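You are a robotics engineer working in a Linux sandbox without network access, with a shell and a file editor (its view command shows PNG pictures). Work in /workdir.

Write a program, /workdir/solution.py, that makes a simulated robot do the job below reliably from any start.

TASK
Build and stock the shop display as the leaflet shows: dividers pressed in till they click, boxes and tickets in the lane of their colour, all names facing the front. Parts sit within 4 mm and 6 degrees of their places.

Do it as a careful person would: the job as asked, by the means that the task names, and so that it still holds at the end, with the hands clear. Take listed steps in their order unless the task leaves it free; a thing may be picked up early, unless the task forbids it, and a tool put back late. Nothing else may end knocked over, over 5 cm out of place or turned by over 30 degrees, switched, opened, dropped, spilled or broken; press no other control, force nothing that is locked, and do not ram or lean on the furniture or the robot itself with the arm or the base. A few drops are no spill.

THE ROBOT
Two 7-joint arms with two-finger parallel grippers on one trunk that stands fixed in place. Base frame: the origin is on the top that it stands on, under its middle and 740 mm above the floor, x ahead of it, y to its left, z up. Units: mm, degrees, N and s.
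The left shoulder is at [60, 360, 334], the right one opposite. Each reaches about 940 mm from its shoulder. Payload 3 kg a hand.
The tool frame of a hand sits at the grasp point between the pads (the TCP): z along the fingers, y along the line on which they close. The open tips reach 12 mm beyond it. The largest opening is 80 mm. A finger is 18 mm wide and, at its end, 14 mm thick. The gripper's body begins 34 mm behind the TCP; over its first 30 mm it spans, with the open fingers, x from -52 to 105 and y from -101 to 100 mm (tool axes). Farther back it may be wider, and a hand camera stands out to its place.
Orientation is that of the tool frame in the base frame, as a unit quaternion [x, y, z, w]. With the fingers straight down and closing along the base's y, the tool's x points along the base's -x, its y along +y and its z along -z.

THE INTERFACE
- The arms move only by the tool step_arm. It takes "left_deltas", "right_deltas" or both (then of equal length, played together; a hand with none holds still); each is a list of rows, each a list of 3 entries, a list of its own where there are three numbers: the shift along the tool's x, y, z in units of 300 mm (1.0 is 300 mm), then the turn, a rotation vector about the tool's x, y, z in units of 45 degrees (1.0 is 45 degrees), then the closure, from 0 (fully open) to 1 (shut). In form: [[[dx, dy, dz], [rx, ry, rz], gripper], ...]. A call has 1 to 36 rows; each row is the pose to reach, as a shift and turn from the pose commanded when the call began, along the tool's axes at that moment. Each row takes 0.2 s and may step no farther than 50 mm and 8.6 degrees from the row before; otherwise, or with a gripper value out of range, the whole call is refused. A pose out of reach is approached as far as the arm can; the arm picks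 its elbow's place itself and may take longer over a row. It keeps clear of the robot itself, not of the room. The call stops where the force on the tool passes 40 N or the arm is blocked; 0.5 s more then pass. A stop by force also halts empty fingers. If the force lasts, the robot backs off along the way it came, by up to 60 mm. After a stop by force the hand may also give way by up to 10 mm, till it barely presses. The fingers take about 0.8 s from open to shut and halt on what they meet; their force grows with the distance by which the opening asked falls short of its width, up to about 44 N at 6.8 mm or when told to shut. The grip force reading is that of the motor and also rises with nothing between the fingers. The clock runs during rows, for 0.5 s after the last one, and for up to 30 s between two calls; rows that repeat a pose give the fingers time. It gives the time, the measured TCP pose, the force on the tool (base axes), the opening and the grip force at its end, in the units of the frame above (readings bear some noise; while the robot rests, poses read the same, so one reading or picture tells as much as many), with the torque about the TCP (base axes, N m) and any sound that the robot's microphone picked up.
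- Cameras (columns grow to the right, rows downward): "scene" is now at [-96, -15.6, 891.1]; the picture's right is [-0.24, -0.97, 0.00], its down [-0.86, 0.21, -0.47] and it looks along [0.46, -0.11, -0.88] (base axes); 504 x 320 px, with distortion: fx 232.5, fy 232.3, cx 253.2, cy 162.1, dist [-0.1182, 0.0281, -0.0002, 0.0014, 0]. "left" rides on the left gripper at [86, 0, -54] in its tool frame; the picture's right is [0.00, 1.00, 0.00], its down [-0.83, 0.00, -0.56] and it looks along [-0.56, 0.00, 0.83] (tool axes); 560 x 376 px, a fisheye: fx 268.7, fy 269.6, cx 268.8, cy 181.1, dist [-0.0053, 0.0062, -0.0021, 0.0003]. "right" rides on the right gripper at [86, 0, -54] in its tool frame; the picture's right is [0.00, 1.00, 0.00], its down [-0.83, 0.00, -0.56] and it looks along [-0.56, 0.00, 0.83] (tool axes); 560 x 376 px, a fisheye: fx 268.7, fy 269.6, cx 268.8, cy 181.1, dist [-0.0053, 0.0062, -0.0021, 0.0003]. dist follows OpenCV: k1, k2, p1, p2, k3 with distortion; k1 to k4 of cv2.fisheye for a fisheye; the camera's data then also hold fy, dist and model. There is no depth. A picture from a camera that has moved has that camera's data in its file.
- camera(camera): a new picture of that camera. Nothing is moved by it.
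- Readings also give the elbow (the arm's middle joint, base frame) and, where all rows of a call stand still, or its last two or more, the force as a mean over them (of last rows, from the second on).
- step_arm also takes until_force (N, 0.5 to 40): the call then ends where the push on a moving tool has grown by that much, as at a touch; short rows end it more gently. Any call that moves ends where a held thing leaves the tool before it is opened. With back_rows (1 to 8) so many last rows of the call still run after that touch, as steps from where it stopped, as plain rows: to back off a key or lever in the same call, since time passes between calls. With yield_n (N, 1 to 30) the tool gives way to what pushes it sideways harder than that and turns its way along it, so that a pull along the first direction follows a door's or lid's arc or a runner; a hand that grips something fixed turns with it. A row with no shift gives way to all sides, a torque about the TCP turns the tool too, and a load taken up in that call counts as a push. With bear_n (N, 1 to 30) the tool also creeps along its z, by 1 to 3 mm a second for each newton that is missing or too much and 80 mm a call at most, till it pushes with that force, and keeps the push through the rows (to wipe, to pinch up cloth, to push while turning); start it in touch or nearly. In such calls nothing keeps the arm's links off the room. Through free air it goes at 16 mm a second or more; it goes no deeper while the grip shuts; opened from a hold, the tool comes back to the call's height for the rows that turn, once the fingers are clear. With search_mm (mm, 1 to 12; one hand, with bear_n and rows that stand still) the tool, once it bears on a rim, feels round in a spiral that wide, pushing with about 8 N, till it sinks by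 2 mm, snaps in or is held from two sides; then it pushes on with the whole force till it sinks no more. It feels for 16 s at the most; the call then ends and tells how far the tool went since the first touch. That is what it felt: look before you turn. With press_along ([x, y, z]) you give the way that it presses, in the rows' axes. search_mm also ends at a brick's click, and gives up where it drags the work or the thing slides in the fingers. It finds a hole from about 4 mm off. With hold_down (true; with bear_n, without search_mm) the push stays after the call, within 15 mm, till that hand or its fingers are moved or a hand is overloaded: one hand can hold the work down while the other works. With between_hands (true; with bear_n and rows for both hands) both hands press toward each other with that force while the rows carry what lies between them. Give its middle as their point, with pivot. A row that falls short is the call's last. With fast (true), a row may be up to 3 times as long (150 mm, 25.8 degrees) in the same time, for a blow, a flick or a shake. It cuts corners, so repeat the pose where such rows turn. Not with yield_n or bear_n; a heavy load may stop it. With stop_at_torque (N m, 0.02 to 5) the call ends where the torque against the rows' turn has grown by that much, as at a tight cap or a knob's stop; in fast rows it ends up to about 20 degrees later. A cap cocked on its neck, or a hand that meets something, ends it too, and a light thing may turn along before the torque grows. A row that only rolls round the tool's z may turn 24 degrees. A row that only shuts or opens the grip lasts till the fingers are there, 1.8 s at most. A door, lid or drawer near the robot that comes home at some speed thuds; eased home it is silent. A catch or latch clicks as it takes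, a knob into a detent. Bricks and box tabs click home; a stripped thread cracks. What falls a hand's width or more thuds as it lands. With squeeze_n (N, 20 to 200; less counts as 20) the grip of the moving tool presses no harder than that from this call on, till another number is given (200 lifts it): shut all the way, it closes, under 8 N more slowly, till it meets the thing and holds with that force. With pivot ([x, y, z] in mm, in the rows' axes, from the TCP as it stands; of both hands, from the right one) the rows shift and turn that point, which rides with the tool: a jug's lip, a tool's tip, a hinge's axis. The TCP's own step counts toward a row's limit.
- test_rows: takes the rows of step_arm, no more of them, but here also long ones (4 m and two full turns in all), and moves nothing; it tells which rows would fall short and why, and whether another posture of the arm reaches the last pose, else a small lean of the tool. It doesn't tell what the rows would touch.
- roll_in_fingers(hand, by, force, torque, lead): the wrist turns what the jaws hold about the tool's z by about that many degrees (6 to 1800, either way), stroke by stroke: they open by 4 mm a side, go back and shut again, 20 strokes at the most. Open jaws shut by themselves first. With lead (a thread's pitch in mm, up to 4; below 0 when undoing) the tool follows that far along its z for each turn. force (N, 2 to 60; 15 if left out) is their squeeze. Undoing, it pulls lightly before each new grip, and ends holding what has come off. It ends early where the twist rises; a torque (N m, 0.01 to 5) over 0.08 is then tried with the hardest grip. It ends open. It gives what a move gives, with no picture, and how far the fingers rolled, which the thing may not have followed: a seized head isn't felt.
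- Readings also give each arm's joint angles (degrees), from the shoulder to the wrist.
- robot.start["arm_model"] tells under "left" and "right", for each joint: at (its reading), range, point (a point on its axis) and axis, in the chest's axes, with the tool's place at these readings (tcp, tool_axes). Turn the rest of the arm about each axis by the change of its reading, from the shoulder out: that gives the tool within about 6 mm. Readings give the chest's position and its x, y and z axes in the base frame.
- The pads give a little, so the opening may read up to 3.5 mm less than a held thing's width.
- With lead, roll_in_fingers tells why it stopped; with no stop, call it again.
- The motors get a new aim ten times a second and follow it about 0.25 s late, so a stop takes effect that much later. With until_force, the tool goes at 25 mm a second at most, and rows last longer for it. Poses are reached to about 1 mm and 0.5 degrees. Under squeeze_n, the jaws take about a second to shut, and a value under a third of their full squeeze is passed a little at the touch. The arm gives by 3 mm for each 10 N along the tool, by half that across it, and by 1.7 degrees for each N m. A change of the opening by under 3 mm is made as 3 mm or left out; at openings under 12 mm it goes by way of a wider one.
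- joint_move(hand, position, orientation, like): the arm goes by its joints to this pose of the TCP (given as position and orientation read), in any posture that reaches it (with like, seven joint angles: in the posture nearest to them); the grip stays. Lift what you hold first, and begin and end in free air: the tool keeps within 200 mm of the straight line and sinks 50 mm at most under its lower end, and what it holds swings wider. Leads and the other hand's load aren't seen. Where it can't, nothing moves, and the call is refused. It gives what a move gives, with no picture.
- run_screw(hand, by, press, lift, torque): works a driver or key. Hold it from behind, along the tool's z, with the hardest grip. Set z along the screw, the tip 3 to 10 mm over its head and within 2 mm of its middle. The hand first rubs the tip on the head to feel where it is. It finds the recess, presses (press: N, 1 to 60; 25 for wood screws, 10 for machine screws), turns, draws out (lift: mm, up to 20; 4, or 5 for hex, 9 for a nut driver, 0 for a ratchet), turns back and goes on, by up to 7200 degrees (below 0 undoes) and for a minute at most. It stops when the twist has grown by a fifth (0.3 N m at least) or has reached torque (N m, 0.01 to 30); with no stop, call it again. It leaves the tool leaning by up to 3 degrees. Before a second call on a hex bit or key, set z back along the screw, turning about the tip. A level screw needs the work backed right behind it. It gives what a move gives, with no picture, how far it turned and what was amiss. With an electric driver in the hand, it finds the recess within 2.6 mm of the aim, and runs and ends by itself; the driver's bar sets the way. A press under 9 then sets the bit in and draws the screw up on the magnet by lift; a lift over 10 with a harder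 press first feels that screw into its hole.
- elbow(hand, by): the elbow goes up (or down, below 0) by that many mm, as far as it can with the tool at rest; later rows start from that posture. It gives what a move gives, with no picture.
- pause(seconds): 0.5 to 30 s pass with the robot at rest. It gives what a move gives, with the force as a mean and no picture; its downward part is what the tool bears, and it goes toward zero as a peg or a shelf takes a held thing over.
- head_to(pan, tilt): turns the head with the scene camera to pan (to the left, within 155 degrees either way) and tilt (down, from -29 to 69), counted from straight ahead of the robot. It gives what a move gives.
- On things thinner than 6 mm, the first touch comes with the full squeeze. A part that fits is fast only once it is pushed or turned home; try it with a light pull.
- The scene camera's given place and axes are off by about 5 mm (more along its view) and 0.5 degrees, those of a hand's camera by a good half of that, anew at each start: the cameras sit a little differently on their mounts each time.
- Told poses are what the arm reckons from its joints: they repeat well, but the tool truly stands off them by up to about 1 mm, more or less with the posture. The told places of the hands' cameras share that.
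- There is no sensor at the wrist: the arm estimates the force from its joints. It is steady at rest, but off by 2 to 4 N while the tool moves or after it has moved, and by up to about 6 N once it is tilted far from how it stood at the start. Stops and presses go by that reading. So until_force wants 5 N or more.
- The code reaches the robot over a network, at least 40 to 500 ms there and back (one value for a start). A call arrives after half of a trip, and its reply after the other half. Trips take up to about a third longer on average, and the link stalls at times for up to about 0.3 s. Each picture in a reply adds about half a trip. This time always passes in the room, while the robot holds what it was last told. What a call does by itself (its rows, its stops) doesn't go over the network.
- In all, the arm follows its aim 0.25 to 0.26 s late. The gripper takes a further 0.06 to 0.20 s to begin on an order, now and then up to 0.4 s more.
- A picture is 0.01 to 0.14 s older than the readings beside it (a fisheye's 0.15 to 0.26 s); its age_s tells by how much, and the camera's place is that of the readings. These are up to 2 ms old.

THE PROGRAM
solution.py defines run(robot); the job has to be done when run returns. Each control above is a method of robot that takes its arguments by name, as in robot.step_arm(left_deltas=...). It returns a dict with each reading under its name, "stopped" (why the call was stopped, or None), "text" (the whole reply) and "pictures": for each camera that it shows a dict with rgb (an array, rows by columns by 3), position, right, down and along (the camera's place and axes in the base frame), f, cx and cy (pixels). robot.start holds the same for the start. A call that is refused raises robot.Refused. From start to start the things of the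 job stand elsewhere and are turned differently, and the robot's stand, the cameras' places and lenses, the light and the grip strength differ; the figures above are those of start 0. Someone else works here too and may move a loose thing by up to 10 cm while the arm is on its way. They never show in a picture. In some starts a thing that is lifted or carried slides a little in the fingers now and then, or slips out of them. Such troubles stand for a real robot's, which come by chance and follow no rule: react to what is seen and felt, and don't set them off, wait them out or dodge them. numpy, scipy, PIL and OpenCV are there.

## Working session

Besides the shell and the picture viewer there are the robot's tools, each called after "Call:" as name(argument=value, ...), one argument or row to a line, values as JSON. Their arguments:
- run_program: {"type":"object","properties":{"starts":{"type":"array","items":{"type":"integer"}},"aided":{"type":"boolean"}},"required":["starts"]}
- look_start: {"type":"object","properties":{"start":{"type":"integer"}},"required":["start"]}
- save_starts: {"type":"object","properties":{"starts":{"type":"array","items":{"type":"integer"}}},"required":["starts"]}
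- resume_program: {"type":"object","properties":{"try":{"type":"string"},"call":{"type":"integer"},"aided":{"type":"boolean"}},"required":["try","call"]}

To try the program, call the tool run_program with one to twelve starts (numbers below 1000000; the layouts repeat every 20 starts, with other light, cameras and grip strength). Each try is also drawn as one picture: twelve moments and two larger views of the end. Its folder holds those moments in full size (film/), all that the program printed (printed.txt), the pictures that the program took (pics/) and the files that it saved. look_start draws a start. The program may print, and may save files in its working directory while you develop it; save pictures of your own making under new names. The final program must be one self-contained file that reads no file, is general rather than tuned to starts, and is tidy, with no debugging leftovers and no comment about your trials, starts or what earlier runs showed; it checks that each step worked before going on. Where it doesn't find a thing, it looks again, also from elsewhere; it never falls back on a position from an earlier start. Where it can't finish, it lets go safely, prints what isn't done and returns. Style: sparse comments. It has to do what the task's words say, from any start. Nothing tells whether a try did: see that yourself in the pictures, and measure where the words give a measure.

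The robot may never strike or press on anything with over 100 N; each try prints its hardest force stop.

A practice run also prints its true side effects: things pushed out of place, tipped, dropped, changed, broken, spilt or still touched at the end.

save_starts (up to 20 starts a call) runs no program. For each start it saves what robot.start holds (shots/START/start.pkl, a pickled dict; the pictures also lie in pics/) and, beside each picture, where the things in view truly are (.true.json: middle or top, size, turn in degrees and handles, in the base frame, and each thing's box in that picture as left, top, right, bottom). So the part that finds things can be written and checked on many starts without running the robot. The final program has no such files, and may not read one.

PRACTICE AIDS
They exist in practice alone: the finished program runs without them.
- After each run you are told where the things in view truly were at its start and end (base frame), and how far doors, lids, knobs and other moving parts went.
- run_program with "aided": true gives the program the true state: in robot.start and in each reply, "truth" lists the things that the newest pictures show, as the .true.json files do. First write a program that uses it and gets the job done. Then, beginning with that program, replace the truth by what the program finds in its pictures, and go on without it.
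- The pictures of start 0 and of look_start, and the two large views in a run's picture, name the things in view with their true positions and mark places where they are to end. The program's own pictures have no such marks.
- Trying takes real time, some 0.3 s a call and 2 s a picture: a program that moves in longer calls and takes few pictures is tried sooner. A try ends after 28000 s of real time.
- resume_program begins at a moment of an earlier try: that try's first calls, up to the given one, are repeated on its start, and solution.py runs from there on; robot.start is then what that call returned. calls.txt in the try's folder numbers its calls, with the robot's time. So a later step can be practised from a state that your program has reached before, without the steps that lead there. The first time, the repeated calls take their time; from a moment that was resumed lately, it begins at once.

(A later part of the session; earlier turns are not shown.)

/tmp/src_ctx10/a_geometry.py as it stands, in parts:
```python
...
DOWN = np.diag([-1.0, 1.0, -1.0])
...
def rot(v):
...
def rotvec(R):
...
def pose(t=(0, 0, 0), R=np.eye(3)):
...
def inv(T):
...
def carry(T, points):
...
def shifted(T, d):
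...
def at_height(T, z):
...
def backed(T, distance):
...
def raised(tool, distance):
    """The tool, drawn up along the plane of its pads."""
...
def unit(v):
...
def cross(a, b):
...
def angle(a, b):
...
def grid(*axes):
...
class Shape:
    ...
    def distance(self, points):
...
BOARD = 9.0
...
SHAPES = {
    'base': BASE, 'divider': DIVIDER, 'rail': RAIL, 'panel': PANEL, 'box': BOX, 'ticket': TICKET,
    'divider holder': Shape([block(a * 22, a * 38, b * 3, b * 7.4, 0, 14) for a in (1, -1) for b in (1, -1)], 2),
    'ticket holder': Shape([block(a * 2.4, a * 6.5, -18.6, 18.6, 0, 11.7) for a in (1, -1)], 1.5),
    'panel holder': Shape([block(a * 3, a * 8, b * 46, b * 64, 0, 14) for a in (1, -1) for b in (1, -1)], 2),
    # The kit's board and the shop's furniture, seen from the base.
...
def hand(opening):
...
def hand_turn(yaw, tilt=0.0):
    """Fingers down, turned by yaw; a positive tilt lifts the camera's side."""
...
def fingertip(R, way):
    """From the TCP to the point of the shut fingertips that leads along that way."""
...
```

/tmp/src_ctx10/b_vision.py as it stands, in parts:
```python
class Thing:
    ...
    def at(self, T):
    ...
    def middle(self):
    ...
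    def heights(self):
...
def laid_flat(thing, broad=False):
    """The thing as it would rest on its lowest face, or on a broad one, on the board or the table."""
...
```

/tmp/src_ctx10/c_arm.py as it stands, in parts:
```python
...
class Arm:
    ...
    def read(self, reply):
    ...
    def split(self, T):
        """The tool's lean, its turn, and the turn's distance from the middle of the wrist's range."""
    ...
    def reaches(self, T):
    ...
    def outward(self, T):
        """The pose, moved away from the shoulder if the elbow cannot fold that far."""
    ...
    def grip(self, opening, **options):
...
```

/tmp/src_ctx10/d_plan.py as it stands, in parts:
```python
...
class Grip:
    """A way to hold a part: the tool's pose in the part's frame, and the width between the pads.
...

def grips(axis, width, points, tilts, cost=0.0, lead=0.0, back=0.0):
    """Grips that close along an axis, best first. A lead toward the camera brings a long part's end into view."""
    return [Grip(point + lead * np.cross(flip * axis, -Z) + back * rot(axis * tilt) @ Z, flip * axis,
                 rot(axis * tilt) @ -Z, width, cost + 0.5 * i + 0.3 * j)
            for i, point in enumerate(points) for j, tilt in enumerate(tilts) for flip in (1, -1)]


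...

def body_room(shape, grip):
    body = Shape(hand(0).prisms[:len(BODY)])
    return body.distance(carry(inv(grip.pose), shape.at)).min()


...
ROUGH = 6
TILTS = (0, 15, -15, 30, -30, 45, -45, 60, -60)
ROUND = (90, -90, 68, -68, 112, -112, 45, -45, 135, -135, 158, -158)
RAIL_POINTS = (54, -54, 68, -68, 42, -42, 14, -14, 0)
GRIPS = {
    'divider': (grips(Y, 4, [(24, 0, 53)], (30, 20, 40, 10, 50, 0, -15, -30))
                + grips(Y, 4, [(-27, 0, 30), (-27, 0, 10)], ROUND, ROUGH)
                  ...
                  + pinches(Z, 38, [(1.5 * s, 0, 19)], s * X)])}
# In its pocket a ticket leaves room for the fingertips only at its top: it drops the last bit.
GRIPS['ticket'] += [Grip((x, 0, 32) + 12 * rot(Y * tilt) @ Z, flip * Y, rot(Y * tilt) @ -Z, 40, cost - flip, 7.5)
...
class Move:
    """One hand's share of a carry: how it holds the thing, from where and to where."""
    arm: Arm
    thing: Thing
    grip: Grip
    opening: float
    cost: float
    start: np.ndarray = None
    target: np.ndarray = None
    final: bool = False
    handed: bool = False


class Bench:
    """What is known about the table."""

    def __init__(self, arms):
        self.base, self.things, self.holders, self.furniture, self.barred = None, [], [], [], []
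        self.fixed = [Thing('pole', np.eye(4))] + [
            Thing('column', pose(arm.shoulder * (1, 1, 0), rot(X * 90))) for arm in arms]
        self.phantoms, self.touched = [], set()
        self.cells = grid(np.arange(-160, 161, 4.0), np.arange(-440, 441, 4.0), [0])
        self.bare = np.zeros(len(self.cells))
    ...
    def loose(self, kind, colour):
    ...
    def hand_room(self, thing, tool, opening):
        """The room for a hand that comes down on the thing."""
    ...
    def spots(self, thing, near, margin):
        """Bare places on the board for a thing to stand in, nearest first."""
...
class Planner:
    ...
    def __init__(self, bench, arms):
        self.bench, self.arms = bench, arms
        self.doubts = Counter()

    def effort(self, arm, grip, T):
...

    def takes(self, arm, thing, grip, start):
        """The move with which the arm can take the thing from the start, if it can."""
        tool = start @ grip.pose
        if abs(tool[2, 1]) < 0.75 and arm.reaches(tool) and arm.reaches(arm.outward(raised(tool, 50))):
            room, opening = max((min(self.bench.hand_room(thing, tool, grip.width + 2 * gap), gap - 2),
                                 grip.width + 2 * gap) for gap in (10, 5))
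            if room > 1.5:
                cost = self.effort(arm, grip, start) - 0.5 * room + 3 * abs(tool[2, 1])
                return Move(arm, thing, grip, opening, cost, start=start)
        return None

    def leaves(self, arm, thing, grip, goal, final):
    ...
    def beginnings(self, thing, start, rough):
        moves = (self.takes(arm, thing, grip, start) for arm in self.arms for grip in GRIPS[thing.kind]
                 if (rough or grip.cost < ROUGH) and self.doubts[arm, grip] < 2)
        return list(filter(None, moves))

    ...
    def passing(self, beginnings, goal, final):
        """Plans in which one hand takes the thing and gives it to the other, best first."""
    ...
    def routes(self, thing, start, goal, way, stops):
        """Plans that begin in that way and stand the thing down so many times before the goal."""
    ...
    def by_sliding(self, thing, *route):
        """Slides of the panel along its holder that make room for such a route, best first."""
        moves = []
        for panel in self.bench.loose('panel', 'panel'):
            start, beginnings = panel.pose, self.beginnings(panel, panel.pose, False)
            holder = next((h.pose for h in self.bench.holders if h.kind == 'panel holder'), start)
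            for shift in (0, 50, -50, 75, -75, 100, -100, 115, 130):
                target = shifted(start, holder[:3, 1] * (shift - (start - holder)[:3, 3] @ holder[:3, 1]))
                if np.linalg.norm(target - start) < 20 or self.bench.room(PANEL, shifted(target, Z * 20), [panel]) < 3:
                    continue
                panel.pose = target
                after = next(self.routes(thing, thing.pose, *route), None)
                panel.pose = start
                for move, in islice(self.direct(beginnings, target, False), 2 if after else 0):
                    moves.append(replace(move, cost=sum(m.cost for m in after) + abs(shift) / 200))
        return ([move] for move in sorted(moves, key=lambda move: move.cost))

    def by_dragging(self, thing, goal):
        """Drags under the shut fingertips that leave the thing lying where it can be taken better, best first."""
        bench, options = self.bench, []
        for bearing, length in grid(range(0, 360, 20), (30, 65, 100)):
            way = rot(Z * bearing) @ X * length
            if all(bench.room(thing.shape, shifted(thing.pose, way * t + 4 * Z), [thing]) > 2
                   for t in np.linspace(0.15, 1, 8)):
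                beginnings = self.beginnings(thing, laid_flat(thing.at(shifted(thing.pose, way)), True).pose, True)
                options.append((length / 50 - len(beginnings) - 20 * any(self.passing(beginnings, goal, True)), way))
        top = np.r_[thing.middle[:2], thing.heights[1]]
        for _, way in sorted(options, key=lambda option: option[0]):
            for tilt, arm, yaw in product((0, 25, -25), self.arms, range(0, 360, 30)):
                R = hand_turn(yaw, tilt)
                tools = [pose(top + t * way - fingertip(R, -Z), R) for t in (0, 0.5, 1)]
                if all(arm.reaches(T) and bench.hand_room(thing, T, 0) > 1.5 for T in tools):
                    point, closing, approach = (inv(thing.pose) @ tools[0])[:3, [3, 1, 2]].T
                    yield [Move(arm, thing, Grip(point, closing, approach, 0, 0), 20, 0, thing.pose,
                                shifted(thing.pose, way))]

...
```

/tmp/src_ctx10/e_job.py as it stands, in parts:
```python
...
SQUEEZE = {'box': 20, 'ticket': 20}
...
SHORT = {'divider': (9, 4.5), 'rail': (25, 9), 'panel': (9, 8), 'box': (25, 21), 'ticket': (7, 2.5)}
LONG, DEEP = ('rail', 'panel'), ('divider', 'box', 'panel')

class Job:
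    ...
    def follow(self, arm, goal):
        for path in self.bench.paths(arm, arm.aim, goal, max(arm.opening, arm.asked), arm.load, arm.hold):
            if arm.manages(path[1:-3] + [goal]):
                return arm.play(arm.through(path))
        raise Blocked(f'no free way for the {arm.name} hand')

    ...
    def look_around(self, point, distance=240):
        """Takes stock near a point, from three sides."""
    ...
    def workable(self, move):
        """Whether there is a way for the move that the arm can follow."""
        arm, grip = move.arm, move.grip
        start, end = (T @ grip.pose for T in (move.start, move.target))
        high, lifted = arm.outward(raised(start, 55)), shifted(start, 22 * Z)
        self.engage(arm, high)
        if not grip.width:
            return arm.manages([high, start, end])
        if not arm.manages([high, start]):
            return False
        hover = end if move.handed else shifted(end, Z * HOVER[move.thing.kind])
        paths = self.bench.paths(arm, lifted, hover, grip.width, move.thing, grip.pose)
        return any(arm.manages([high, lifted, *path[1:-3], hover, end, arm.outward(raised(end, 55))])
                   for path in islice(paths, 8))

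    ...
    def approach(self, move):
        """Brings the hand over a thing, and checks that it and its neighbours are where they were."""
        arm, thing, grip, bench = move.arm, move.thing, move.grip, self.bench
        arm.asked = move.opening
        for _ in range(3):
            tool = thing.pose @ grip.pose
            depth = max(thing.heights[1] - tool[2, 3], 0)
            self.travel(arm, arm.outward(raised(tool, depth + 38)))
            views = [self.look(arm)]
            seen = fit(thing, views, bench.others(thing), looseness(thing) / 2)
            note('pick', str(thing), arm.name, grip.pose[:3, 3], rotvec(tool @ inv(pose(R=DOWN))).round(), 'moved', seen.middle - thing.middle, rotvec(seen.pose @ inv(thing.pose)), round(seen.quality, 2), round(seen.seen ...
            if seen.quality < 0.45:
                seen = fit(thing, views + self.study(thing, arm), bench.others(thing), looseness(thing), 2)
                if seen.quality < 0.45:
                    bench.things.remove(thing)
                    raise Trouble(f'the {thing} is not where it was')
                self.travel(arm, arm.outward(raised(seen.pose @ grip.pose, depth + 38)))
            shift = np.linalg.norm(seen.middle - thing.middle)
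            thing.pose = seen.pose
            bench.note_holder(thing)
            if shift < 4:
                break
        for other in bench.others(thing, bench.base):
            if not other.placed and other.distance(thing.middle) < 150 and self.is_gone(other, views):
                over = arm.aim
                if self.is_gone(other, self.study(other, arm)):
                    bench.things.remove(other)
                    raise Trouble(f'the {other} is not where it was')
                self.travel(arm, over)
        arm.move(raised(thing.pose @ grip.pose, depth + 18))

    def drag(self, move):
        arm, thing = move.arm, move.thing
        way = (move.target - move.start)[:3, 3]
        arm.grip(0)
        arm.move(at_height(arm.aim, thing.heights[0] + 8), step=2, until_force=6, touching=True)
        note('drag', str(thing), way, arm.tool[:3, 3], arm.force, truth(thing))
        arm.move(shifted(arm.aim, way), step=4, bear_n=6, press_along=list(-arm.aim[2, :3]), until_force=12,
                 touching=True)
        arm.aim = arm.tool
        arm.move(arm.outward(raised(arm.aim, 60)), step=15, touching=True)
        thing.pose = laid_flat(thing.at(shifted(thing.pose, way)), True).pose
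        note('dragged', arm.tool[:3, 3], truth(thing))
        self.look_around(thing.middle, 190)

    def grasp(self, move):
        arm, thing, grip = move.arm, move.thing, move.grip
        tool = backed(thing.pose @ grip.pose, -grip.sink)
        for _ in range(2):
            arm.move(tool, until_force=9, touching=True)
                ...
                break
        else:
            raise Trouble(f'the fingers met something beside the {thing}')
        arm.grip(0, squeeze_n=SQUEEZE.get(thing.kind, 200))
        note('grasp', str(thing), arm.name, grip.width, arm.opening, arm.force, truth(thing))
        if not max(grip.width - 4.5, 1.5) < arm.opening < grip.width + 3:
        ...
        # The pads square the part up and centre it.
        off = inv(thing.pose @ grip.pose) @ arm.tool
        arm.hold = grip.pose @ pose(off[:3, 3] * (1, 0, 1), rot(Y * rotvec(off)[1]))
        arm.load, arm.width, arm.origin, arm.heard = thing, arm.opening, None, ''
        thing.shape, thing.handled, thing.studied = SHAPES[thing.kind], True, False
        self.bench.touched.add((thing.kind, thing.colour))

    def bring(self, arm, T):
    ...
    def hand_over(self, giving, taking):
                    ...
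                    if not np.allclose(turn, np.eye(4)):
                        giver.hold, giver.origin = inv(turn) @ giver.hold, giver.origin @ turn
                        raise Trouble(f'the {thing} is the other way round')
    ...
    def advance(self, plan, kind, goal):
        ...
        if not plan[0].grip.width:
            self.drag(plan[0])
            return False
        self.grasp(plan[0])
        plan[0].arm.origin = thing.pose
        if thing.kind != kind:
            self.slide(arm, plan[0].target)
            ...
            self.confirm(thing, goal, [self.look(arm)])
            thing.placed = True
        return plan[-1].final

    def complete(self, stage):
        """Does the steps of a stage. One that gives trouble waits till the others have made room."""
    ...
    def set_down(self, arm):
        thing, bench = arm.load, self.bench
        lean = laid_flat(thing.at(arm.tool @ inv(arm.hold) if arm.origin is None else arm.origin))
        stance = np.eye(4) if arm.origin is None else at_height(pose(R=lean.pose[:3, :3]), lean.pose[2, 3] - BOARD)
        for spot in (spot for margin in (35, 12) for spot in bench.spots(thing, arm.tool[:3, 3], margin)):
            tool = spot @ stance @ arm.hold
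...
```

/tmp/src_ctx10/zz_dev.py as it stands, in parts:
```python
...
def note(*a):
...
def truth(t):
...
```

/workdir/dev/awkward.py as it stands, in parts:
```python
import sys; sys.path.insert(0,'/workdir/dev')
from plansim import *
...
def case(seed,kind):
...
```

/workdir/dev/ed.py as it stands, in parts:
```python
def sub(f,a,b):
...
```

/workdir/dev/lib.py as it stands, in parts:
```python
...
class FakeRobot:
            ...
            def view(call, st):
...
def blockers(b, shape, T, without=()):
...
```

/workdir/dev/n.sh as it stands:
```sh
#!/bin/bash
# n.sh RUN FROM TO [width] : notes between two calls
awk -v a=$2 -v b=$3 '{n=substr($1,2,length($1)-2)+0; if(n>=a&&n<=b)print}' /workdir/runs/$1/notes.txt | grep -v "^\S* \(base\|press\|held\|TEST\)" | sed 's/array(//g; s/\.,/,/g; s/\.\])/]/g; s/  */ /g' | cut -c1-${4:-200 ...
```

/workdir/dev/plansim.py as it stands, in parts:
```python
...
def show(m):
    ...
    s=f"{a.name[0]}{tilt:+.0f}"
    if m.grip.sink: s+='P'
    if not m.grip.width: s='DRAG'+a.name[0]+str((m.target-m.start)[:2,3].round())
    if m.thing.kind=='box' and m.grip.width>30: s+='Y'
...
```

```bash
cd /workdir && dev/n.sh 036_start159 710 1000 190 | head -24; dev/n.sh 036_start157 449 800 190 | grep -v "lower\|hold" | head -24
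```

```text
[710] gone orange ticket
[710] stock [('orange ticket', [248, 77, 11], -53, 0.73, 0.74)]
[710] STEP ('ticket', 'orange', (-45.7, 0.0, 13)) 3
[723] front orange ticket 0.7396524630742946 0.7827082434966578 0.950200610794118 [ 6.93 -6.68 0.23] <err [0.1 0.3 0.3] yaw 0 tilt 90>
[735] plan [('orange ticket', 'left', [-12.0, 0.0, 11.0], 40, [383.0, -77.0, 255.0]), ('orange ticket', 'right', [-5.0, 0.0, 44.0], 40, [203.0, 90.0, 9.0])] 19
[738] pick orange ticket left [-12.5 0. 11. ] [ 0. 0. -53.] moved [ 0.23 0.15 -0.25] [ 0.12 0.08 -0.11] 0.95 106 <err [0.3 0.4 0.1] yaw 0 tilt 90>
[741] grasp orange ticket left 40 39.1 [-2. 1.3 -1. ] <err [ 0.3 -0.6 0.1] yaw 0 tilt 90>
[747] pass orange ticket right [-5.17 0. 43.88] [-0.69 -0.49 -0.98] [-0.52 -0.06 0.41] 0.9 63 <err [-1.1 -0.5 -0. ] yaw 0 tilt 49> <err [-0.4 0. 0.9] yaw -0 tilt 49>
[750] grasp orange ticket right 40 39.4 [-2.7 1.3 3.2] <err [-1.1 -0.5 -0. ] yaw 0 tilt 49>
[759] hold orange ticket ([-1.4, 0.1, 0.9], [-0.0, 2.0, -0.0], 0.94, 41) ([-1.4, 0.1, 0.9], [-0.0, 2.0, -0.0], 0.94, 41)
[761] lower ticket True -0.2 [-2.1 -0.8 0.6] 
[763] STEP ('ticket', 'orange', (-45.7, 0.0, 13)) 4
[778] front orange ticket 0.7827082434966578 0.8136375642777732 0.9617790077787725 [ 0.17 0.2 -0.19] <err [0.1 0.3 0.5] yaw -0 tilt 0>
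[780] plan [('orange ticket', 'left', [-5.0, 0.0, 44.0], 40, [257.0, -90.0, 30.0])] 2
[783] pick orange ticket left [-5.17 0. 43.88] [ 13. -0. 179.] moved [-0.07 -0.34 -0.16] [ 0. 0.01 -0.28] 0.93 64 <err [-0. -0.1 0.4] yaw -0 tilt 0>
[786] grasp orange ticket left 40 39.1 [-0.7 0.6 -1.9] <err [-0. -1.1 0.4] yaw -0 tilt 0>
[791] hold orange ticket ([-0.8, 0.2, 2.7], [-0.0, 2.0, 0.0], 0.66, 34) ([-0.8, 0.2, 2.7], [-0.0, 2.0, 0.0], 0.66, 34)
[795] lower ticket False 0.3 [-1.7 0.8 -1.4] 
[802] confirm orange ticket [1.69 0.98 0.1 ] [0.01 0.04 3.14] 0.62 71 <err [2.3 0.7 0.1] yaw 3 tilt 0> <err [ 0.6 -0.2 0. ] yaw 0 tilt 0>
[449] DROPPED teal ticket [345.8 269.8 103.9]
[449] TROUBLE the held thing left the tool
[468] stock [('purple ticket', [253, 349, 28], 0, 0.84, 0.88), ('teal ticket', [371, 269, 10], 0, 0.97, 0.75)]
[468] STEP ('ticket', 'purple', (-45.7, -54.0, 13)) 1
[480] plan [('purple ticket', 'right', [0.0, 0.0, 34.0], 40, [254.0, 270.0, 9.0])] 18
[484] pick purple ticket right [ 0. 0. 34.] [ 0. -0. -180.] moved [ 1.49 0.87 -0.14] [-0.01 0.03 0.65] 0.9 64 <err [ 1.2 -0.1 0.4] yaw 1 tilt 0>
[487] grasp purple ticket right 40 39.6 [-2. -0.6 -1.2] <err [ 1.2 -0.1 0.4] yaw 0 tilt 0>
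[496] STEP ('ticket', 'purple', (-45.7, -54.0, 13)) 2
[508] front purple ticket 0.8788804947237111 0.865360552784154 0.9102399946002443 [ 0.16 0. -0.52] <err [ 0.6 -0.8 0.2] yaw -0 tilt 0>
[515] plan [('purple ticket', 'right', [-5.0, 0.0, 44.0], 40, [309.0, -44.0, 30.0])] 8
[518] pick purple ticket right [-5.17 0. 43.88] [ 13. 0. 179.] moved [ 0.32 0.23 -0.12] [0. 0.03 0.72] 0.93 64 <err [ 0.9 -0.5 0.1] yaw 1 tilt 0>
[521] grasp purple ticket right 40 39.2 [-0.4 -1.2 -1. ] <err [0.9 0.5 0.1] yaw 1 tilt 0>
[537] confirm purple ticket [ 2.36 -0.25 0.08] [0.01 0.06 0.42] 0.61 72 <err [4.1 1.6 0.7] yaw 1 tilt 1> <err [1.8 1.9 0.6] yaw 0 tilt 1>
[537] STEP ('ticket', 'teal', (-45.7, 54.0, 13)) 2
[552] front teal ticket 0.7511270619863597 0.7526185002219805 0.9796468857184518 [-0.12 -0.01 -0.07] <err [ 0.2 -0.8 -1.1] yaw 0 tilt 90>
[562] plan [('teal ticket', 'left', [-12.0, 0.0, 11.0], 40, [383.0, -167.0, 255.0]), ('teal ticket', 'right', [-5.0, 0.0, 44.0], 40, [308.0, 64.0, 30.0])] 12
[565] pick teal ticket left [-12.5 0. 11. ] [-0. -0. 0.] moved [0.77 0.23 0.41] [-0. -0.15 0.14] 0.72 106 <err [ 1. -0.5 -0.7] yaw 0 tilt 90>
[568] grasp teal ticket left 40 39.1 [ 0.5 -0.6 0.3] <err [ 1. 0.5 -0.7] yaw 0 tilt 90>
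[574] pass teal ticket right [-5.17 0. 43.88] [-0.34 0.62 -1.52] [-0.29 -0.16 0.12] 0.91 52 <err [ 1.2 -0. -1.7] yaw 0 tilt 49> <err [ 1.5 -0.6 -0.1] yaw 0 tilt 49>
[577] grasp teal ticket right 40 39.4 [-3.5 -0.3 -1.4] <err [ 0.2 -0. -1.7] yaw 0 tilt 49>
[596] confirm teal ticket [ 3.25 -0.05 0.1 ] [-0. 0.07 0.39] 0.64 72 <err [4.2 0.8 0.4] yaw 1 tilt 0> <err [0.9 0.9 0.3] yaw 0 tilt 0>
[609] confirm teal ticket [ 0.4 -1.28 0.32] [0.01 0.06 0.27] 0.89 170 <err [ 1.3 -0.4 0.6] yaw 1 tilt 0> <err [0.9 0.9 0.3] yaw 0 tilt 0>
```

```bash
cd /workdir && cat > /tmp/e1.py <<'E'
import sys; sys.path.insert(0,'/workdir/dev')
from ed import sub
s=open('/workdir/src/d_plan.py').read()
a=s.index('def grips('); b=s.index('def body_room')
s=s[:a]+'''def grips(axis, width, points, tilts, cost=0.0, lead=0.0, back=0.0, up=Z):
    """Grips that close along an axis, best first. A lead toward the camera brings a long part's end into view."""
    return [Grip(point + lead * np.cross(up, flip * axis) + back * rot(axis * tilt) @ up, flip * axis,
                 rot(axis * tilt) @ -up, width, cost + min(0.5 * i + 0.3 * j, 3))
            for i, point in enumerate(points) for j, tilt in enumerate(tilts) for flip in (1, -1)]


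def pinches(axis, width, points, approach, rise=0.0):
    """Grips across the edges of a flat part; the points lie in its lower face, and one edge may rise on its pad."""
    R = rot(np.cross(axis, approach) * np.degrees(np.arcsin(rise / width)))
    return [Grip(point - (14 + abs(rise) / 2) * R @ approach, flip * R @ axis, R @ approach,
                 round(np.sqrt(width ** 2 - rise ** 2)), ROUGH + 0.3 * i + abs(rise) / 2, sink=2.3)
            for i, point in enumerate(np.array(points, float)) for flip in (1, -1)]


'''+s[b:]
a=s.index("GRIPS = {\n"); b=s.index("# In its pocket")
s=s[:a]+'''CIRCLE = (0, 22, -22) + ROUND + (180,)
GRIPS = {
    'divider': (grips(Y, 4, [(24, 0, 53)], (30, 20, 40, 10, 50, 0, -15, -30))
                + grips(Y, 4, [(-27, 0, 30), (-27, 0, 10)], ROUND, ROUGH)
                + grips(Y, 4, [(28, 0, 52), (0, 0, 42), (-27, 0, 32), (27, 0, 11)], CIRCLE, ROUGH + 2, back=5)
                + [g for s in (1, -1) for x, width in ((-27, 48), (-10, 54), (-50.5, 25), (50.5, 38.5))
                   for rise in (0, 13, -13) for g in pinches(Z, width, [(x, 2 * s, width / 2)], s * Y, rise)]),
    'rail': (grips(X, 4, [(0, 0, 36.5)], TILTS[:5], lead=9) + grips(X, 4, [(0, 0, 33)], TILTS[:7], 2)
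             + grips(X, 4, [(0, 54, 33), (0, -54, 33), (0, 75, 33), (0, -75, 33)], TILTS[:7], ROUGH)
             + pinches(Z, 34, [(2, y, 17) for y in RAIL_POINTS], X)
             + pinches(rot(19.3 * Y) @ Z, 36, [(-7.6, y, 18.4) for y in RAIL_POINTS], rot(19.3 * Y) @ -X)),
    'panel': (grips(X, 4, [(0, 0, 145)], TILTS[:5], lead=10)
              + grips(X, 4, [(0, y, z) for z in (143, 22) for y in (0, 78, -78)], CIRCLE, ROUGH)),
    'box': (grips(X, 26, [(0, 0, 63)], TILTS) + grips(Y, 46, [(0, 0, 63)], TILTS, 1.5)
            + [g for axis, width in ((X, 26), (Y, 46))
               for g in grips(axis, width, [(0, 0, 22), (0, 0, 12), (0, 0, 34)], ROUND, ROUGH, back=5)]),
    'ticket': (grips(Y, 40, [(0, 0, 34)], TILTS + (52, -52), ROUGH)
               + grips(Y, 40, [(0, 0, 8)], ROUND, ROUGH + 2, back=7)
               + grips(Y, 40, [(0, 0, 31), (0, 0, 19)], ROUND[:8], ROUGH + 3, back=8)
               + grips(Z, 38, [(0, 12, 19), (0, -12, 19)], ROUND[:10], ROUGH + 4, back=8, up=Y)
               + grips(X, 3, [(0, 0, 19)], CIRCLE, ROUGH + 4, back=18)
               + [g for s in (1, -1) for g in pinches(Y, 40, [(1.5 * s, 0, 19), (1.5 * s, 0, 11)], s * X)
                  + pinches(Z, 38, [(1.5 * s, 0, 19)], s * X)])}
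'''+s[b:]
open('/workdir/src/d_plan.py','w').write(s)
sub('D','''    """One hand's share of a carry: how it holds the thing, from where and to where."""
''','''    """One hand's share of a carry: how it holds the thing, from where and to where.

    The hand may take a slanting plate with its pads `askew` by some degrees; they square it up as it rises.
    """
''')
sub('D','''    handed: bool = False
''','''    handed: bool = False
    askew: float = 0.0

    def taking(self, T):
        return T @ self.grip.pose @ pose(R=rot(X * self.askew))
''')
sub('D','''    def takes(self, arm, thing, grip, start):
        """The move with which the arm can take the thing from the start, if it can."""
        tool = start @ grip.pose
        if abs(tool[2, 1]) < 0.75 and arm.reaches(tool) and arm.reaches(arm.outward(raised(tool, 50))):
            room, opening = max((min(self.bench.hand_room(thing, tool, grip.width + 2 * gap), gap - 2),
                                 grip.width + 2 * gap) for gap in (10, 5))
            if room > 1.5:
                cost = self.effort(arm, grip, start) - 0.5 * room + 3 * abs(tool[2, 1])
                return Move(arm, thing, grip, opening, cost, start=start)
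        return None
''','''    def takes(self, arm, thing, grip, start, rough):
        """The move with which the arm can take the thing from the start, if it can."""
        slant = np.degrees(np.arcsin(np.clip((start @ grip.pose)[2, 1], -1, 1)))
        for askew in [0] + [a for a in (15, 26, 36, 45) if rough and grip.width < 5 and a < abs(slant) < a + 35]:
            move = Move(arm, thing, grip, 0, 0, start, askew=askew * np.sign(slant))
            tool, width = move.taking(start), grip.width + askew // 2
            if abs(tool[2, 1]) < 0.75 and arm.reaches(tool) and arm.reaches(arm.outward(raised(tool, 50))):
                room, opening = max((min(self.bench.hand_room(thing, tool, width + 2 * gap), gap - 2), width + 2 * gap)
                                    for gap in (10, 5))
                if room > 1.5 and (not askew or straddles(move, opening)):
                    cost = self.effort(arm, grip, start) - 0.5 * room + 3 * abs(tool[2, 1]) + askew / 10
                    return replace(move, opening=opening, cost=cost)
        return None
''')
sub('D','self.takes(arm, thing, grip, start) for','self.takes(arm, thing, grip, start, rough) for')
sub('D','''class Bench:
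''','''def straddles(move, opening):
    """Whether the open hand comes down round the thing without touching it."""
    tools = [inv(move.start) @ raised(move.taking(move.start), height) for height in (0, 8, 16, 24)]
    return all(min(move.thing.shape.distance(carry(T, hand(opening).at)).min(),
                   hand(opening).distance(carry(inv(T), move.thing.shape.at)).min()) > 1.5 for T in tools)


class Bench:
''')
sub('/workdir/dev/plansim.py'[9:],"    if m.grip.sink: s+='P'\n","    if m.grip.sink: s+='P'+str(m.grip.width)\n    if m.askew: s+=f'A{m.askew:.0f}'\n    if m.thing.kind=='ticket' and m.grip.width<40: s+=f'w{m.grip.width}'\n")
E
python /tmp/e1.py; python -c "
import sys; sys.path.insert(0,'dev')
from lib import *
print({k:len(v) for k,v in GRIPS.items()})"
(timeout 550 python dev/awkward.py divider 0 14 > /tmp/d.txt 2>&1 &) ; timeout 550 python dev/awkward.py ticket 0 14; cat /tmp/d.txt
```

```text
{'divider': 139, 'rail': 98, 'panel': 62, 'box': 148, 'ticket': 170}
0 16 (0, 24) [-110.  243.   19.] -8  30 tr-8 2
1 7 (0, 21) [-94. 197.  19.] 15  37 tl-15>tl+20far 5
2 16 (0, 72) [-77. 110.   9.] 29  0 tDRAGl[-94. -34.] 83
3 16 (0, 63) [-74.  29.  12.] -15  4 tDRAGl[-77.  64.] 98
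4 15 (0, 60) [-90. 153.  12.] 0  10 tl+0A45w3>tl+20far 7
5 15 (0, 57) [-90. 223.  13.] 6  14 tl+68>tl-14 8
6 7 (0, 18) [-119.  204.   19.] 34  42 tl-8 4
7 19 (0, 0) [-65.  99.  19.] -25  6 tl+30far 4
8 15 (90, 39) [-65.  32.  18.] -95  6 tDRAGl[-94. -34.] 53
9 7 (180, 75) [-61. 118.   8.] 151  0 tDRAGr[32. 56.] 41
10 16 (90, 54) [-93. 245.  14.] 79  19 tl+45A-45w3>tl+20far 3
11 1 (-90, 30) [-65.  78.  19.] 68  3 tDRAGr[-94.  34.] 40
12 8 (0, 0) [-91.  82.  19.] 25  14 tl+20far 2
13 19 (0, 48) [-95. 156.  15.] -9  28 tr+0A45w3>tl-14 7
0 16 (0, 12) [ -34. -170.   33.] -3  8 dr+20 0
1 7 (0, 30) [ -33. -103.   31.] 1  0 dDRAGr[30.  0.] 40
2 16 (0, 72) [ -50. -154.   14.] -25  2 dl+0P21@147>dr-20 14
3 16 (0, 69) [ -44. -112.   16.] -11  6 dr+0P21@197>dl-20 23
4 15 (0, 27) [  -8. -222.   31.] -41 slide-75 12 dr+10 3
5 15 (0, 66) [ -23. -182.   17.] -24  6 dr+20A45>dr+20 1
6 7 (0, 30) [ -44. -188.   31.] 7  0 NONE 18
7 19 (0, 36) [-20. -99.  29.] -11  0 dDRAGl[-65.   0.] 86
8 15 (0, 54) [ -73. -120.   23.] 24  0 dDRAGr[-30.   0.] 49
9 7 (0, 75) [  -7. -118.   12.] -10  0 dDRAGr[30.  0.] 17
10 16 (0, 51) [ -39. -231.   24.] 8  5 dr+20A36>dr+20 5
11 1 (0, 21) [ -64. -110.   32.] 21  23 dl+0>dr+20 7
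12 8 (0, 48) [ -65. -187.   25.] -3  43 dr+0A-45>dr+20 10
13 19 (0, 81) [  18. -114.    9.] -13  0 NONE 37
```

```bash
cd /workdir && cat > /tmp/w.py <<'E'
import sys; sys.path.insert(0,'/workdir/dev')
from awkward import *
kind=sys.argv[1]
for seed in map(int,sys.argv[2:]):
    st,job,t,goal,s=case(seed,kind); b=job.bench
    print('==',seed,s,t.middle.round(),'z',t.pose[:3,2].round(2),'x',t.pose[:3,0].round(2),np.round(t.heights),blockers(b,t.shape,t.pose,[t]))
    C=Counter()
    for g in GRIPS[kind]:
        sl=np.degrees(np.arcsin((t.pose@g.pose)[2,1]))
        for a in [0]+[a for a in (15,26,36,45) if g.width<5 and a<abs(sl)<a+35]:
            m=Move(None,t,g,0,0,t.pose,askew=a*np.sign(sl)); tool=m.taking(t.pose)
            if abs(tool[2,1])<.75 and tool[2,2]<-.5:
                r=''.join(x.name[0] for x in job.arms if x.reaches(tool)); w=g.width+a//2+10
                bl=blockers(b,hand(w),tool,[t])
                C[(g.width,a,bool(r),tuple(sorted({x.split(':')[0] for x in bl if int(x.split(':')[1])<2})),a==0 or straddles(m,w))]+=1
    for k,v in sorted(C.items(),key=lambda kv:len(kv[0][3]))[:9]: print('  ',k,v)
E
python /tmp/w.py divider 1 6 7 8 9 13; python /tmp/w.py ticket 2 3 8 9 11
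```

```text
== 1 (0, 30) [ 270. -243.   40.] z [-0.01  0.45  0.89] x [ 1.    0.02 -0.  ] [ 9. 70.] ['board:1', 'divider:2']
   (4, 0, True, ('divider',), True) 2
   (4, 15, False, ('divider',), True) 4
   (4, 26, False, ('divider',), True) 7
   (4, 26, True, ('divider',), True) 2
   (4, 0, False, ('divider',), True) 2
   (4, 26, False, ('column',), True) 2
   (21, 0, False, ('divider holder',), True) 1
   (4, 0, True, ('base', 'divider'), True) 20
   (4, 15, True, ('base', 'divider'), True) 15
== 6 (0, 30) [ 259. -328.   40.] z [-0.06  0.45  0.89] x [0.99 0.13 0.  ] [ 9. 70.] ['board:1', 'divider holder:1']
   (4, 26, False, (), True) 11
   (4, 15, False, (), True) 6
   (4, 0, False, (), True) 1
   (4, 26, True, ('divider',), True) 2
   (4, 26, False, ('divider',), True) 3
   (4, 15, False, ('divider',), True) 6
   (4, 0, False, ('divider',), True) 5
   (4, 15, False, ('column',), True) 16
   (4, 26, False, ('column',), True) 17
== 7 (0, 36) [ 283. -189.   38.] z [0.11 0.53 0.84] x [ 0.98 -0.2   0.  ] [ 9. 67.] ['board:1', 'divider:2']
   (21, 0, True, ('column',), True) 2
   (4, 0, True, ('base', 'divider'), True) 25
   (4, 15, True, ('base', 'divider'), True) 32
   (4, 26, True, ('base', 'divider'), True) 32
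   (4, 0, False, ('base', 'divider'), True) 1
   (4, 15, False, ('base', 'divider'), True) 7
   (4, 26, False, ('base', 'divider'), True) 8
   (4, 15, True, ('base', 'divider'), False) 1
   (36, 0, False, ('board', 'rail'), True) 1
== 8 (0, 54) [ 280. -260.   32.] z [-0.32  0.71  0.63] x [0.91 0.41 0.  ] [ 9. 54.] ['board:1', 'divider:2']
   (4, 45, False, (), True) 17
   (4, 36, False, (), True) 15
   (4, 26, False, (), True) 7
   (46, 0, False, (), True) 2
   (52, 0, False, (), True) 2
   (4, 45, True, ('divider',), True) 6
   (4, 45, False, ('divider',), True) 2
   (4, 36, False, ('divider',), True) 2
   (4, 26, False, ('base',), True) 2
== 9 (0, 75) [ 296. -258.   21.] z [0.16 0.94 0.31] x [ 0.99 -0.17 -0.  ] [ 9. 33.] ['board:1', 'base:1']
   (46, 0, False, ('base', 'divider'), True) 2
   (52, 0, False, ('base', 'divider'), True) 2
   (25, 0, False, ('board', 'divider holder'), True) 1
   (21, 0, False, ('base', 'divider'), True) 2
   (38, 0, False, ('board', 'rail'), True) 1
   (36, 0, False, ('divider', 'rail'), True) 1
   (36, 0, True, ('divider', 'rail'), True) 1
   (4, 45, True, ('base', 'board', 'divider'), True) 12
   (4, 45, False, ('base', 'board', 'table'), True) 2
== 13 (0, 81) [ 321. -204.   18.] z [0.22 0.95 0.21] x [ 0.97 -0.22  0.  ] [ 9. 27.] ['board:1', 'base:0']
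   (36, 0, True, ('panel',), True) 2
   (46, 0, True, ('base', 'divider'), True) 2
   (46, 0, False, ('board', 'divider holder'), True) 2
   (52, 0, True, ('base', 'divider'), True) 2
   (52, 0, False, ('base', 'board'), True) 1
   (25, 0, True, ('base', 'board'), True) 2
   (21, 0, True, ('base', 'divider'), True) 2
   (4, 45, False, ('base', 'board', 'table'), False) 2
   (4, 45, True, ('base', 'board', 'table'), True) 2
== 2 (0, 72) [276.  70.  18.] z [0.82 0.45 0.36] x [ 0.31  0.17 -0.93] [10. 26.] ['board:1', 'base:1']
   (38, 0, True, ('board',), True) 1
   (40, 0, True, ('base', 'board'), True) 1
   (38, 0, True, ('board', 'table'), True) 4
   (38, 0, False, ('board', 'table'), True) 3
   (3, 36, True, ('board', 'table'), True) 2
   (3, 45, True, ('board', 'table'), True) 3
   (40, 0, False, ('base', 'board', 'table'), True) 1
   (38, 0, True, ('board', 'table', 'ticket holder'), True) 2
   (38, 0, False, ('board', 'table', 'ticket holder'), True) 1
== 3 (0, 63) [279. -11.  21.] z [ 0.84 -0.23  0.5 ] x [ 0.48 -0.13 -0.87] [10. 31.] ['board:2', 'base:1', 'rail:1', 'divider:3']
   (40, 0, False, (), True) 2
   (40, 0, True, (), True) 2
   (40, 0, False, ('board',), True) 1
   (40, 0, False, ('base',), True) 1
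   (40, 0, True, ('base', 'rail'), True) 2
   (40, 0, True, ('board', 'orange box', 'teal box'), True) 2
   (40, 0, False, ('board', 'orange box', 'teal box'), True) 1
   (40, 0, False, ('board', 'pole', 'table'), True) 1
   (40, 0, True, ('board', 'pole', 'table'), True) 1
== 8 (90, 39) [ 288. -108.   27.] z [-0.08 -1.    0.  ] x [ 0.81 -0.07 -0.59] [10. 44.] ['board:1', 'divider:1']
   (38, 0, True, (), True) 3
   (38, 0, False, (), True) 1
   (38, 0, False, ('table',), True) 1
   (38, 0, False, ('board', 'table'), True) 1
   (38, 0, False, ('base', 'board'), True) 1
   (38, 0, True, ('orange box', 'rail', 'teal box'), True) 1
   (38, 0, True, ('base', 'board', 'table'), True) 1
   (38, 0, False, ('base', 'board', 'table'), True) 1
   (38, 0, True, ('base', 'orange box', 'teal box'), True) 2
== 9 (180, 75) [242. -22.  17.] z [-0.83  0.47 -0.31] x [ 0.27 -0.15 -0.95] [10. 24.] ['board:2', 'base:1']
   (40, 0, False, (), True) 2
   (40, 0, False, ('board',), True) 1
   (40, 0, True, ('teal box',), True) 3
   (40, 0, False, ('teal box',), True) 1
   (40, 0, True, ('base', 'teal box'), True) 1
   (40, 0, False, ('base', 'teal box'), True) 1
   (40, 0, True, ('base', 'ticket holder'), True) 1
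   (40, 0, True, ('board', 'teal box'), True) 1
   (40, 0, True, ('board', 'pole'), True) 1
== 11 (-90, 30) [238.  88.  28.] z [0.37 0.93 0.  ] x [ 0.83 -0.33 -0.45] [10. 47.] ['board:1', 'base:0', 'divider:1']
   (38, 0, False, (), True) 1
   (38, 0, True, (), True) 1
   (38, 0, True, ('board',), True) 1
   (38, 0, False, ('teal box',), True) 2
   (38, 0, True, ('teal box',), True) 2
   (38, 0, False, ('board', 'table'), True) 1
   (3, 0, True, ('base', 'divider', 'panel', 'rail', 'teal box'), True) 1
   (3, 15, True, ('base', 'divider', 'panel', 'rail', 'teal box'), True) 3
   (3, 26, True, ('base', 'divider', 'panel', 'rail', 'teal box'), True) 3
```

```bash
cd /workdir && cat > /tmp/e2.py <<'E'
import sys; sys.path.insert(0,'/workdir/dev')
from ed import sub
s=open('/workdir/src/d_plan.py').read()
a=s.index('    def by_dragging(')
s=s[:a]+'''    def prospect(self, thing, T, goal):
        """How well the thing could be taken on from lying at T; 1 or more if there is a plan."""
        beginnings = self.beginnings(thing, T, True)
        return min(len(beginnings) / 8, 0.9) + any(self.passing(beginnings, goal, True))

    def by_laying(self, thing, goal):
        """Carries that leave the thing lying flat on a bare spot, from where it can be taken better."""
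        beginnings = [move for move in self.beginnings(thing, thing.pose, True) if move.grip.width > 5]
        flat = laid_flat(thing, True)
        stance = shifted(flat.pose, -flat.middle * (1, 1, 0) + Z * (4 - flat.heights[0]))
        for spot in islice(self.bench.spots(thing, thing.middle, 35), 0, 400 * bool(beginnings), 7):
            moves = [replace(move, target=T) for move in beginnings for T in (spot @ shifted(stance, Z * z) for z in (0, 7))
                     if move.arm.reaches(T @ move.grip.pose)
                     and self.bench.hand_room(thing, T @ move.grip.pose, move.grip.width + 10) > 3]
            if moves and self.prospect(thing, spot @ shifted(stance, -4 * Z), goal) >= 1:
                yield from ([move] for move in sorted(moves, key=lambda move: move.cost)[:3])

    def by_sweeping(self, thing, goal):
        """Pushes with the shut fingertips that leave the thing lying where it can be taken better, best first."""
        options = []
        for bearing, length in grid(range(0, 360, 20), (20, 45, 75, 105)):
            way = rot(Z * bearing) @ X * length
            if all(self.bench.room(thing.shape, shifted(thing.pose, way * t + 3 * Z), [thing]) > 1.5
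                   for t in np.linspace(0.15, 1, 8)):
                after = laid_flat(thing.at(shifted(thing.pose, way)), True).pose
                tried = sum(np.linalg.norm(place - thing.middle) < 10 and angle(old, way) < 45 for place, old in self.swept)
                options.append((length / 300 + 2 * tried - self.prospect(thing, after, goal), bearing, way))
        for _, bearing, way in sorted(options, key=lambda option: option[0]):
            yield from islice(self.pushes(thing, bearing, way), 2)

    def pushes(self, thing, bearing, way):
        """The moves with which shut fingertips can push the thing along that way."""
        (low, high), shut = thing.heights, hand(0)
        for level, tilt, turn, arm in product((1, 8, 16), (0, 25, -25), (0, 180, 90, 270, 45, 135, 225, 315), self.arms):
            R = hand_turn(bearing + turn, tilt)
            middle = pose(np.r_[thing.middle[:2], low + level] - fingertip(R, -Z), R)
            if low + level < high - 1.5 and arm.reaches(middle):
                behind = (shifted(middle, -back * unit(way)) for back in np.arange(thing.shape.radius + 25, 0, -2))
                touch = next((T for T in behind if shut.distance(carry(inv(T) @ thing.pose, thing.shape.at)).min() < 1), None)
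                tools = [] if touch is None else [shifted(touch, t * way - 6 * unit(way) * (t == 0)) for t in np.linspace(0, 1, 6)]
                if tools and all(arm.reaches(T) and self.bench.hand_room(thing, T, 0) > 1.5 for T in tools):
                    point, closing, approach = (inv(thing.pose) @ tools[0])[:3, [3, 1, 2]].T
                    yield [Move(arm, thing, Grip(point, closing, approach, 0, 0), 0, 0, thing.pose,
                                shifted(thing.pose, way + 6 * unit(way)))]

    def plans(self, things, goal):
        """Ways to bring one of the things to the goal, the simplest first.

        A fallen divider comes before the others, since each one in the base leaves less room for the hand.
        """
        kind = things[0].kind
        fallen = [thing for thing in things if not thing.upright]
        for group in (fallen * (kind == 'divider'), things):
            for way, stops in product((self.direct, self.passing), range(3 if kind == 'ticket' else 2)):
                for thing in group:
                    yield from islice(self.routes(thing, thing.pose, goal, way, stops), 16)
                if kind != 'panel' and group is things:
                    yield from self.by_sliding(things[0], goal, way, stops)
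        for way, thing in product((self.by_laying, self.by_sweeping), fallen):
            yield from islice(way(thing, goal), 30)
'''
open('/workdir/src/d_plan.py','w').write(s)
sub('D','        self.doubts = Counter()\n','        self.doubts, self.swept = Counter(), []\n')
sub('D','''        for panel in self.bench.loose('panel', 'panel'):
''','''        for panel in [t for t in self.bench.loose('panel', 'panel') if t.upright and t.distance(thing.middle) < 190]:
''')
s=open('/workdir/src/e_job.py').read()
a=s.index('    def drag('); b=s.index('    def grasp(')
s=s[:a]+'''    def sweep(self, move):
        arm, thing = move.arm, move.thing
        way, tool = (move.target - move.start)[:3, 3], move.taking(thing.pose)
        self.planner.swept.append((thing.middle, way))
        thing.handled = True
        self.bench.touched.add((thing.kind, thing.colour))
        for goal in (tool, tool, shifted(tool, way), shifted(tool, way)):
            if arm.tool[2, 3] < tool[2, 3] + 2 or goal is tool:
                arm.move(goal, step=3, until_force=8, touching=True)
            note('sweep', str(thing), way, arm.tool[:3, 3], arm.force, truth(thing))
        back = shifted(arm.aim, -3 * unit(way))
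        thing.pose = laid_flat(thing.at(shifted(thing.pose, (back - tool)[:3, 3] * (1, 1, 0))), True).pose
        arm.move(back, arm.outward(raised(back, 60)), step=15, touching=True)
        self.look_around(thing.middle, 190)

'''+s[b:]
open('/workdir/src/e_job.py','w').write(s)
sub('J','self.drag(plan[0])','self.sweep(plan[0])')
sub('J','''        start, end = (T @ grip.pose for T in (move.start, move.target))
        high, lifted = arm.outward(raised(start, 55)), shifted(start, 22 * Z)
''','''        start, end = move.taking(move.start), move.target @ grip.pose
        high, lifted = arm.outward(raised(start, 55)), shifted(start, Z * (22 + LEVER * bool(move.askew)))
''')
sub('J',"LONG, DEEP =","LEVER = 30\nLONG, DEEP =")
sub('J','''        arm, thing, grip, bench = move.arm, move.thing, move.grip, self.bench
        arm.asked = move.opening
        for _ in range(3):
            tool = thing.pose @ grip.pose
''','''        arm, thing, bench = move.arm, move.thing, self.bench
        arm.asked = move.opening
        for _ in range(3):
            tool = move.taking(thing.pose)
''')
sub('J',"arm.name, grip.pose[:3, 3], rotvec(tool","arm.name, move.grip.pose[:3, 3], move.askew, rotvec(tool")
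sub('J','raised(seen.pose @ grip.pose, depth + 38)','raised(move.taking(seen.pose), depth + 38)')
sub('J','raised(thing.pose @ grip.pose, depth + 18)','raised(move.taking(thing.pose), depth + 18)')
sub('J','tool = backed(thing.pose @ grip.pose, -grip.sink)','tool = backed(move.taking(thing.pose), -grip.sink)')
sub('J','''        arm.grip(0, squeeze_n=SQUEEZE.get(thing.kind, 200))
''','''        off = inv(move.taking(thing.pose)) @ arm.tool
        thing.handled = True
        self.bench.touched.add((thing.kind, thing.colour))
        if move.askew:
            arm.grip(0, squeeze_n=20)
            note('askew', arm.opening, arm.force, truth(thing))
            arm.move(shifted(arm.aim, Z * LEVER), step=5, touching=True)
        arm.grip(0, squeeze_n=SQUEEZE.get(thing.kind, 200))
''')
sub('J','''        off = inv(thing.pose @ grip.pose) @ arm.tool
        arm.hold''','''        arm.hold''')
sub('J','''        thing.shape, thing.handled, thing.studied = SHAPES[thing.kind], True, False
        self.bench.touched.add((thing.kind, thing.colour))
''','''        thing.shape, thing.studied = SHAPES[thing.kind], False
''')
sub('J','giver.hold, giver.origin = inv(turn) @ giver.hold, giver.origin @ turn','giver.hold, giver.origin = inv(turn) @ giver.hold, None')
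sub('J','''        plan[0].arm.origin = thing.pose
''','''        plan[0].arm.origin = thing.pose if thing.upright or thing.flat else None
''')
sub('J','''            thing.placed = True
        return plan[-1].final''','''            thing.placed = True
        elif not thing.upright:
            thing.pose = laid_flat(thing).pose
        return plan[-1].final''')
sub('J','''        lean = laid_flat(thing.at(arm.tool @ inv(arm.hold) if arm.origin is None else arm.origin))
        stance = np.eye(4) if arm.origin is None else at_height(pose(R=lean.pose[:3, :3]), lean.pose[2, 3] - BOARD)
''','''        rest = laid_flat(thing.at(pose(R=DOWN) @ inv(arm.hold) if arm.origin is None else arm.origin))
        stance = shifted(rest.pose, -rest.middle * (1, 1, 0) - Z * rest.heights[0])
''')
sub('/workdir/dev/plansim.py'[9:],"s='DRAG'","s='SWEEP'")
E
python /tmp/e2.py; (timeout 570 python dev/awkward.py divider 0 14 > /tmp/d.txt 2>&1 &) ; timeout 570 python dev/awkward.py ticket 0 14; cat /tmp/d.txt
```

```text
0 16 (0, 24) [-110.  243.   19.] -8  30 tr-8 2
1 7 (0, 21) [-94. 197.  19.] 15  37 tl-15>tl+20far 5
2 16 (0, 72) [-77. 110.   9.] 29  0 tSWEEPl[-48. -17.] 63
3 16 (0, 63) [-74.  29.  12.] -15  4 NONE 141
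4 15 (0, 60) [-90. 153.  12.] 0  10 tl+0A45w3>tl+20far 4
5 15 (0, 57) [-90. 223.  13.] 6  14 tl+68>tl-14 3
6 7 (0, 18) [-119.  204.   19.] 34  42 tl-8 1
7 19 (0, 0) [-65.  99.  19.] -25  6 tl+30far 2
8 15 (90, 39) [-65.  32.  18.] -95  6 NONE 97
9 7 (180, 75) [-61. 118.   8.] 151  0 tSWEEPl[55. 96.] 56
10 16 (90, 54) [-93. 245.  14.] 79  19 tl+45A-45w3>tl+20far 3
11 1 (-90, 30) [-65.  78.  19.] 68  3 NONE 90
12 8 (0, 0) [-91.  82.  19.] 25  14 tl+20far 3
13 19 (0, 48) [-95. 156.  15.] -9  28 tr+0A45w3>tl-14 7
0 16 (0, 12) [ -34. -170.   33.] -3  8 dr+20 1
1 7 (0, 30) [ -33. -103.   31.] 1  0 NONE 28
2 16 (0, 72) [ -50. -154.   14.] -25  2 dl+0P21@147>dr-20 3
3 16 (0, 69) [ -44. -112.   16.] -11  6 dr+0P21@197>dl-20 6
4 15 (0, 27) [  -8. -222.   31.] -41 slide-75 12 dr+10 5
5 15 (0, 66) [ -23. -182.   17.] -24  6 dr+20A45>dr+20 1
6 7 (0, 30) [ -44. -188.   31.] 7  0 NONE 16
7 19 (0, 36) [-20. -99.  29.] -11  0 dSWEEPl[26.  0.] 91
8 15 (0, 54) [ -73. -120.   23.] 24  0 NONE 34
9 7 (0, 75) [  -7. -118.   12.] -10  0 NONE 17
10 16 (0, 51) [ -39. -231.   24.] 8  5 dr+20A36>dr+20 2
11 1 (0, 21) [ -64. -110.   32.] 21  23 dl+0>dr+20 5
12 8 (0, 48) [ -65. -187.   25.] -3  43 dr+0A-45>dr+20 12
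13 19 (0, 81) [  18. -114.    9.] -13  0 NONE 51
```

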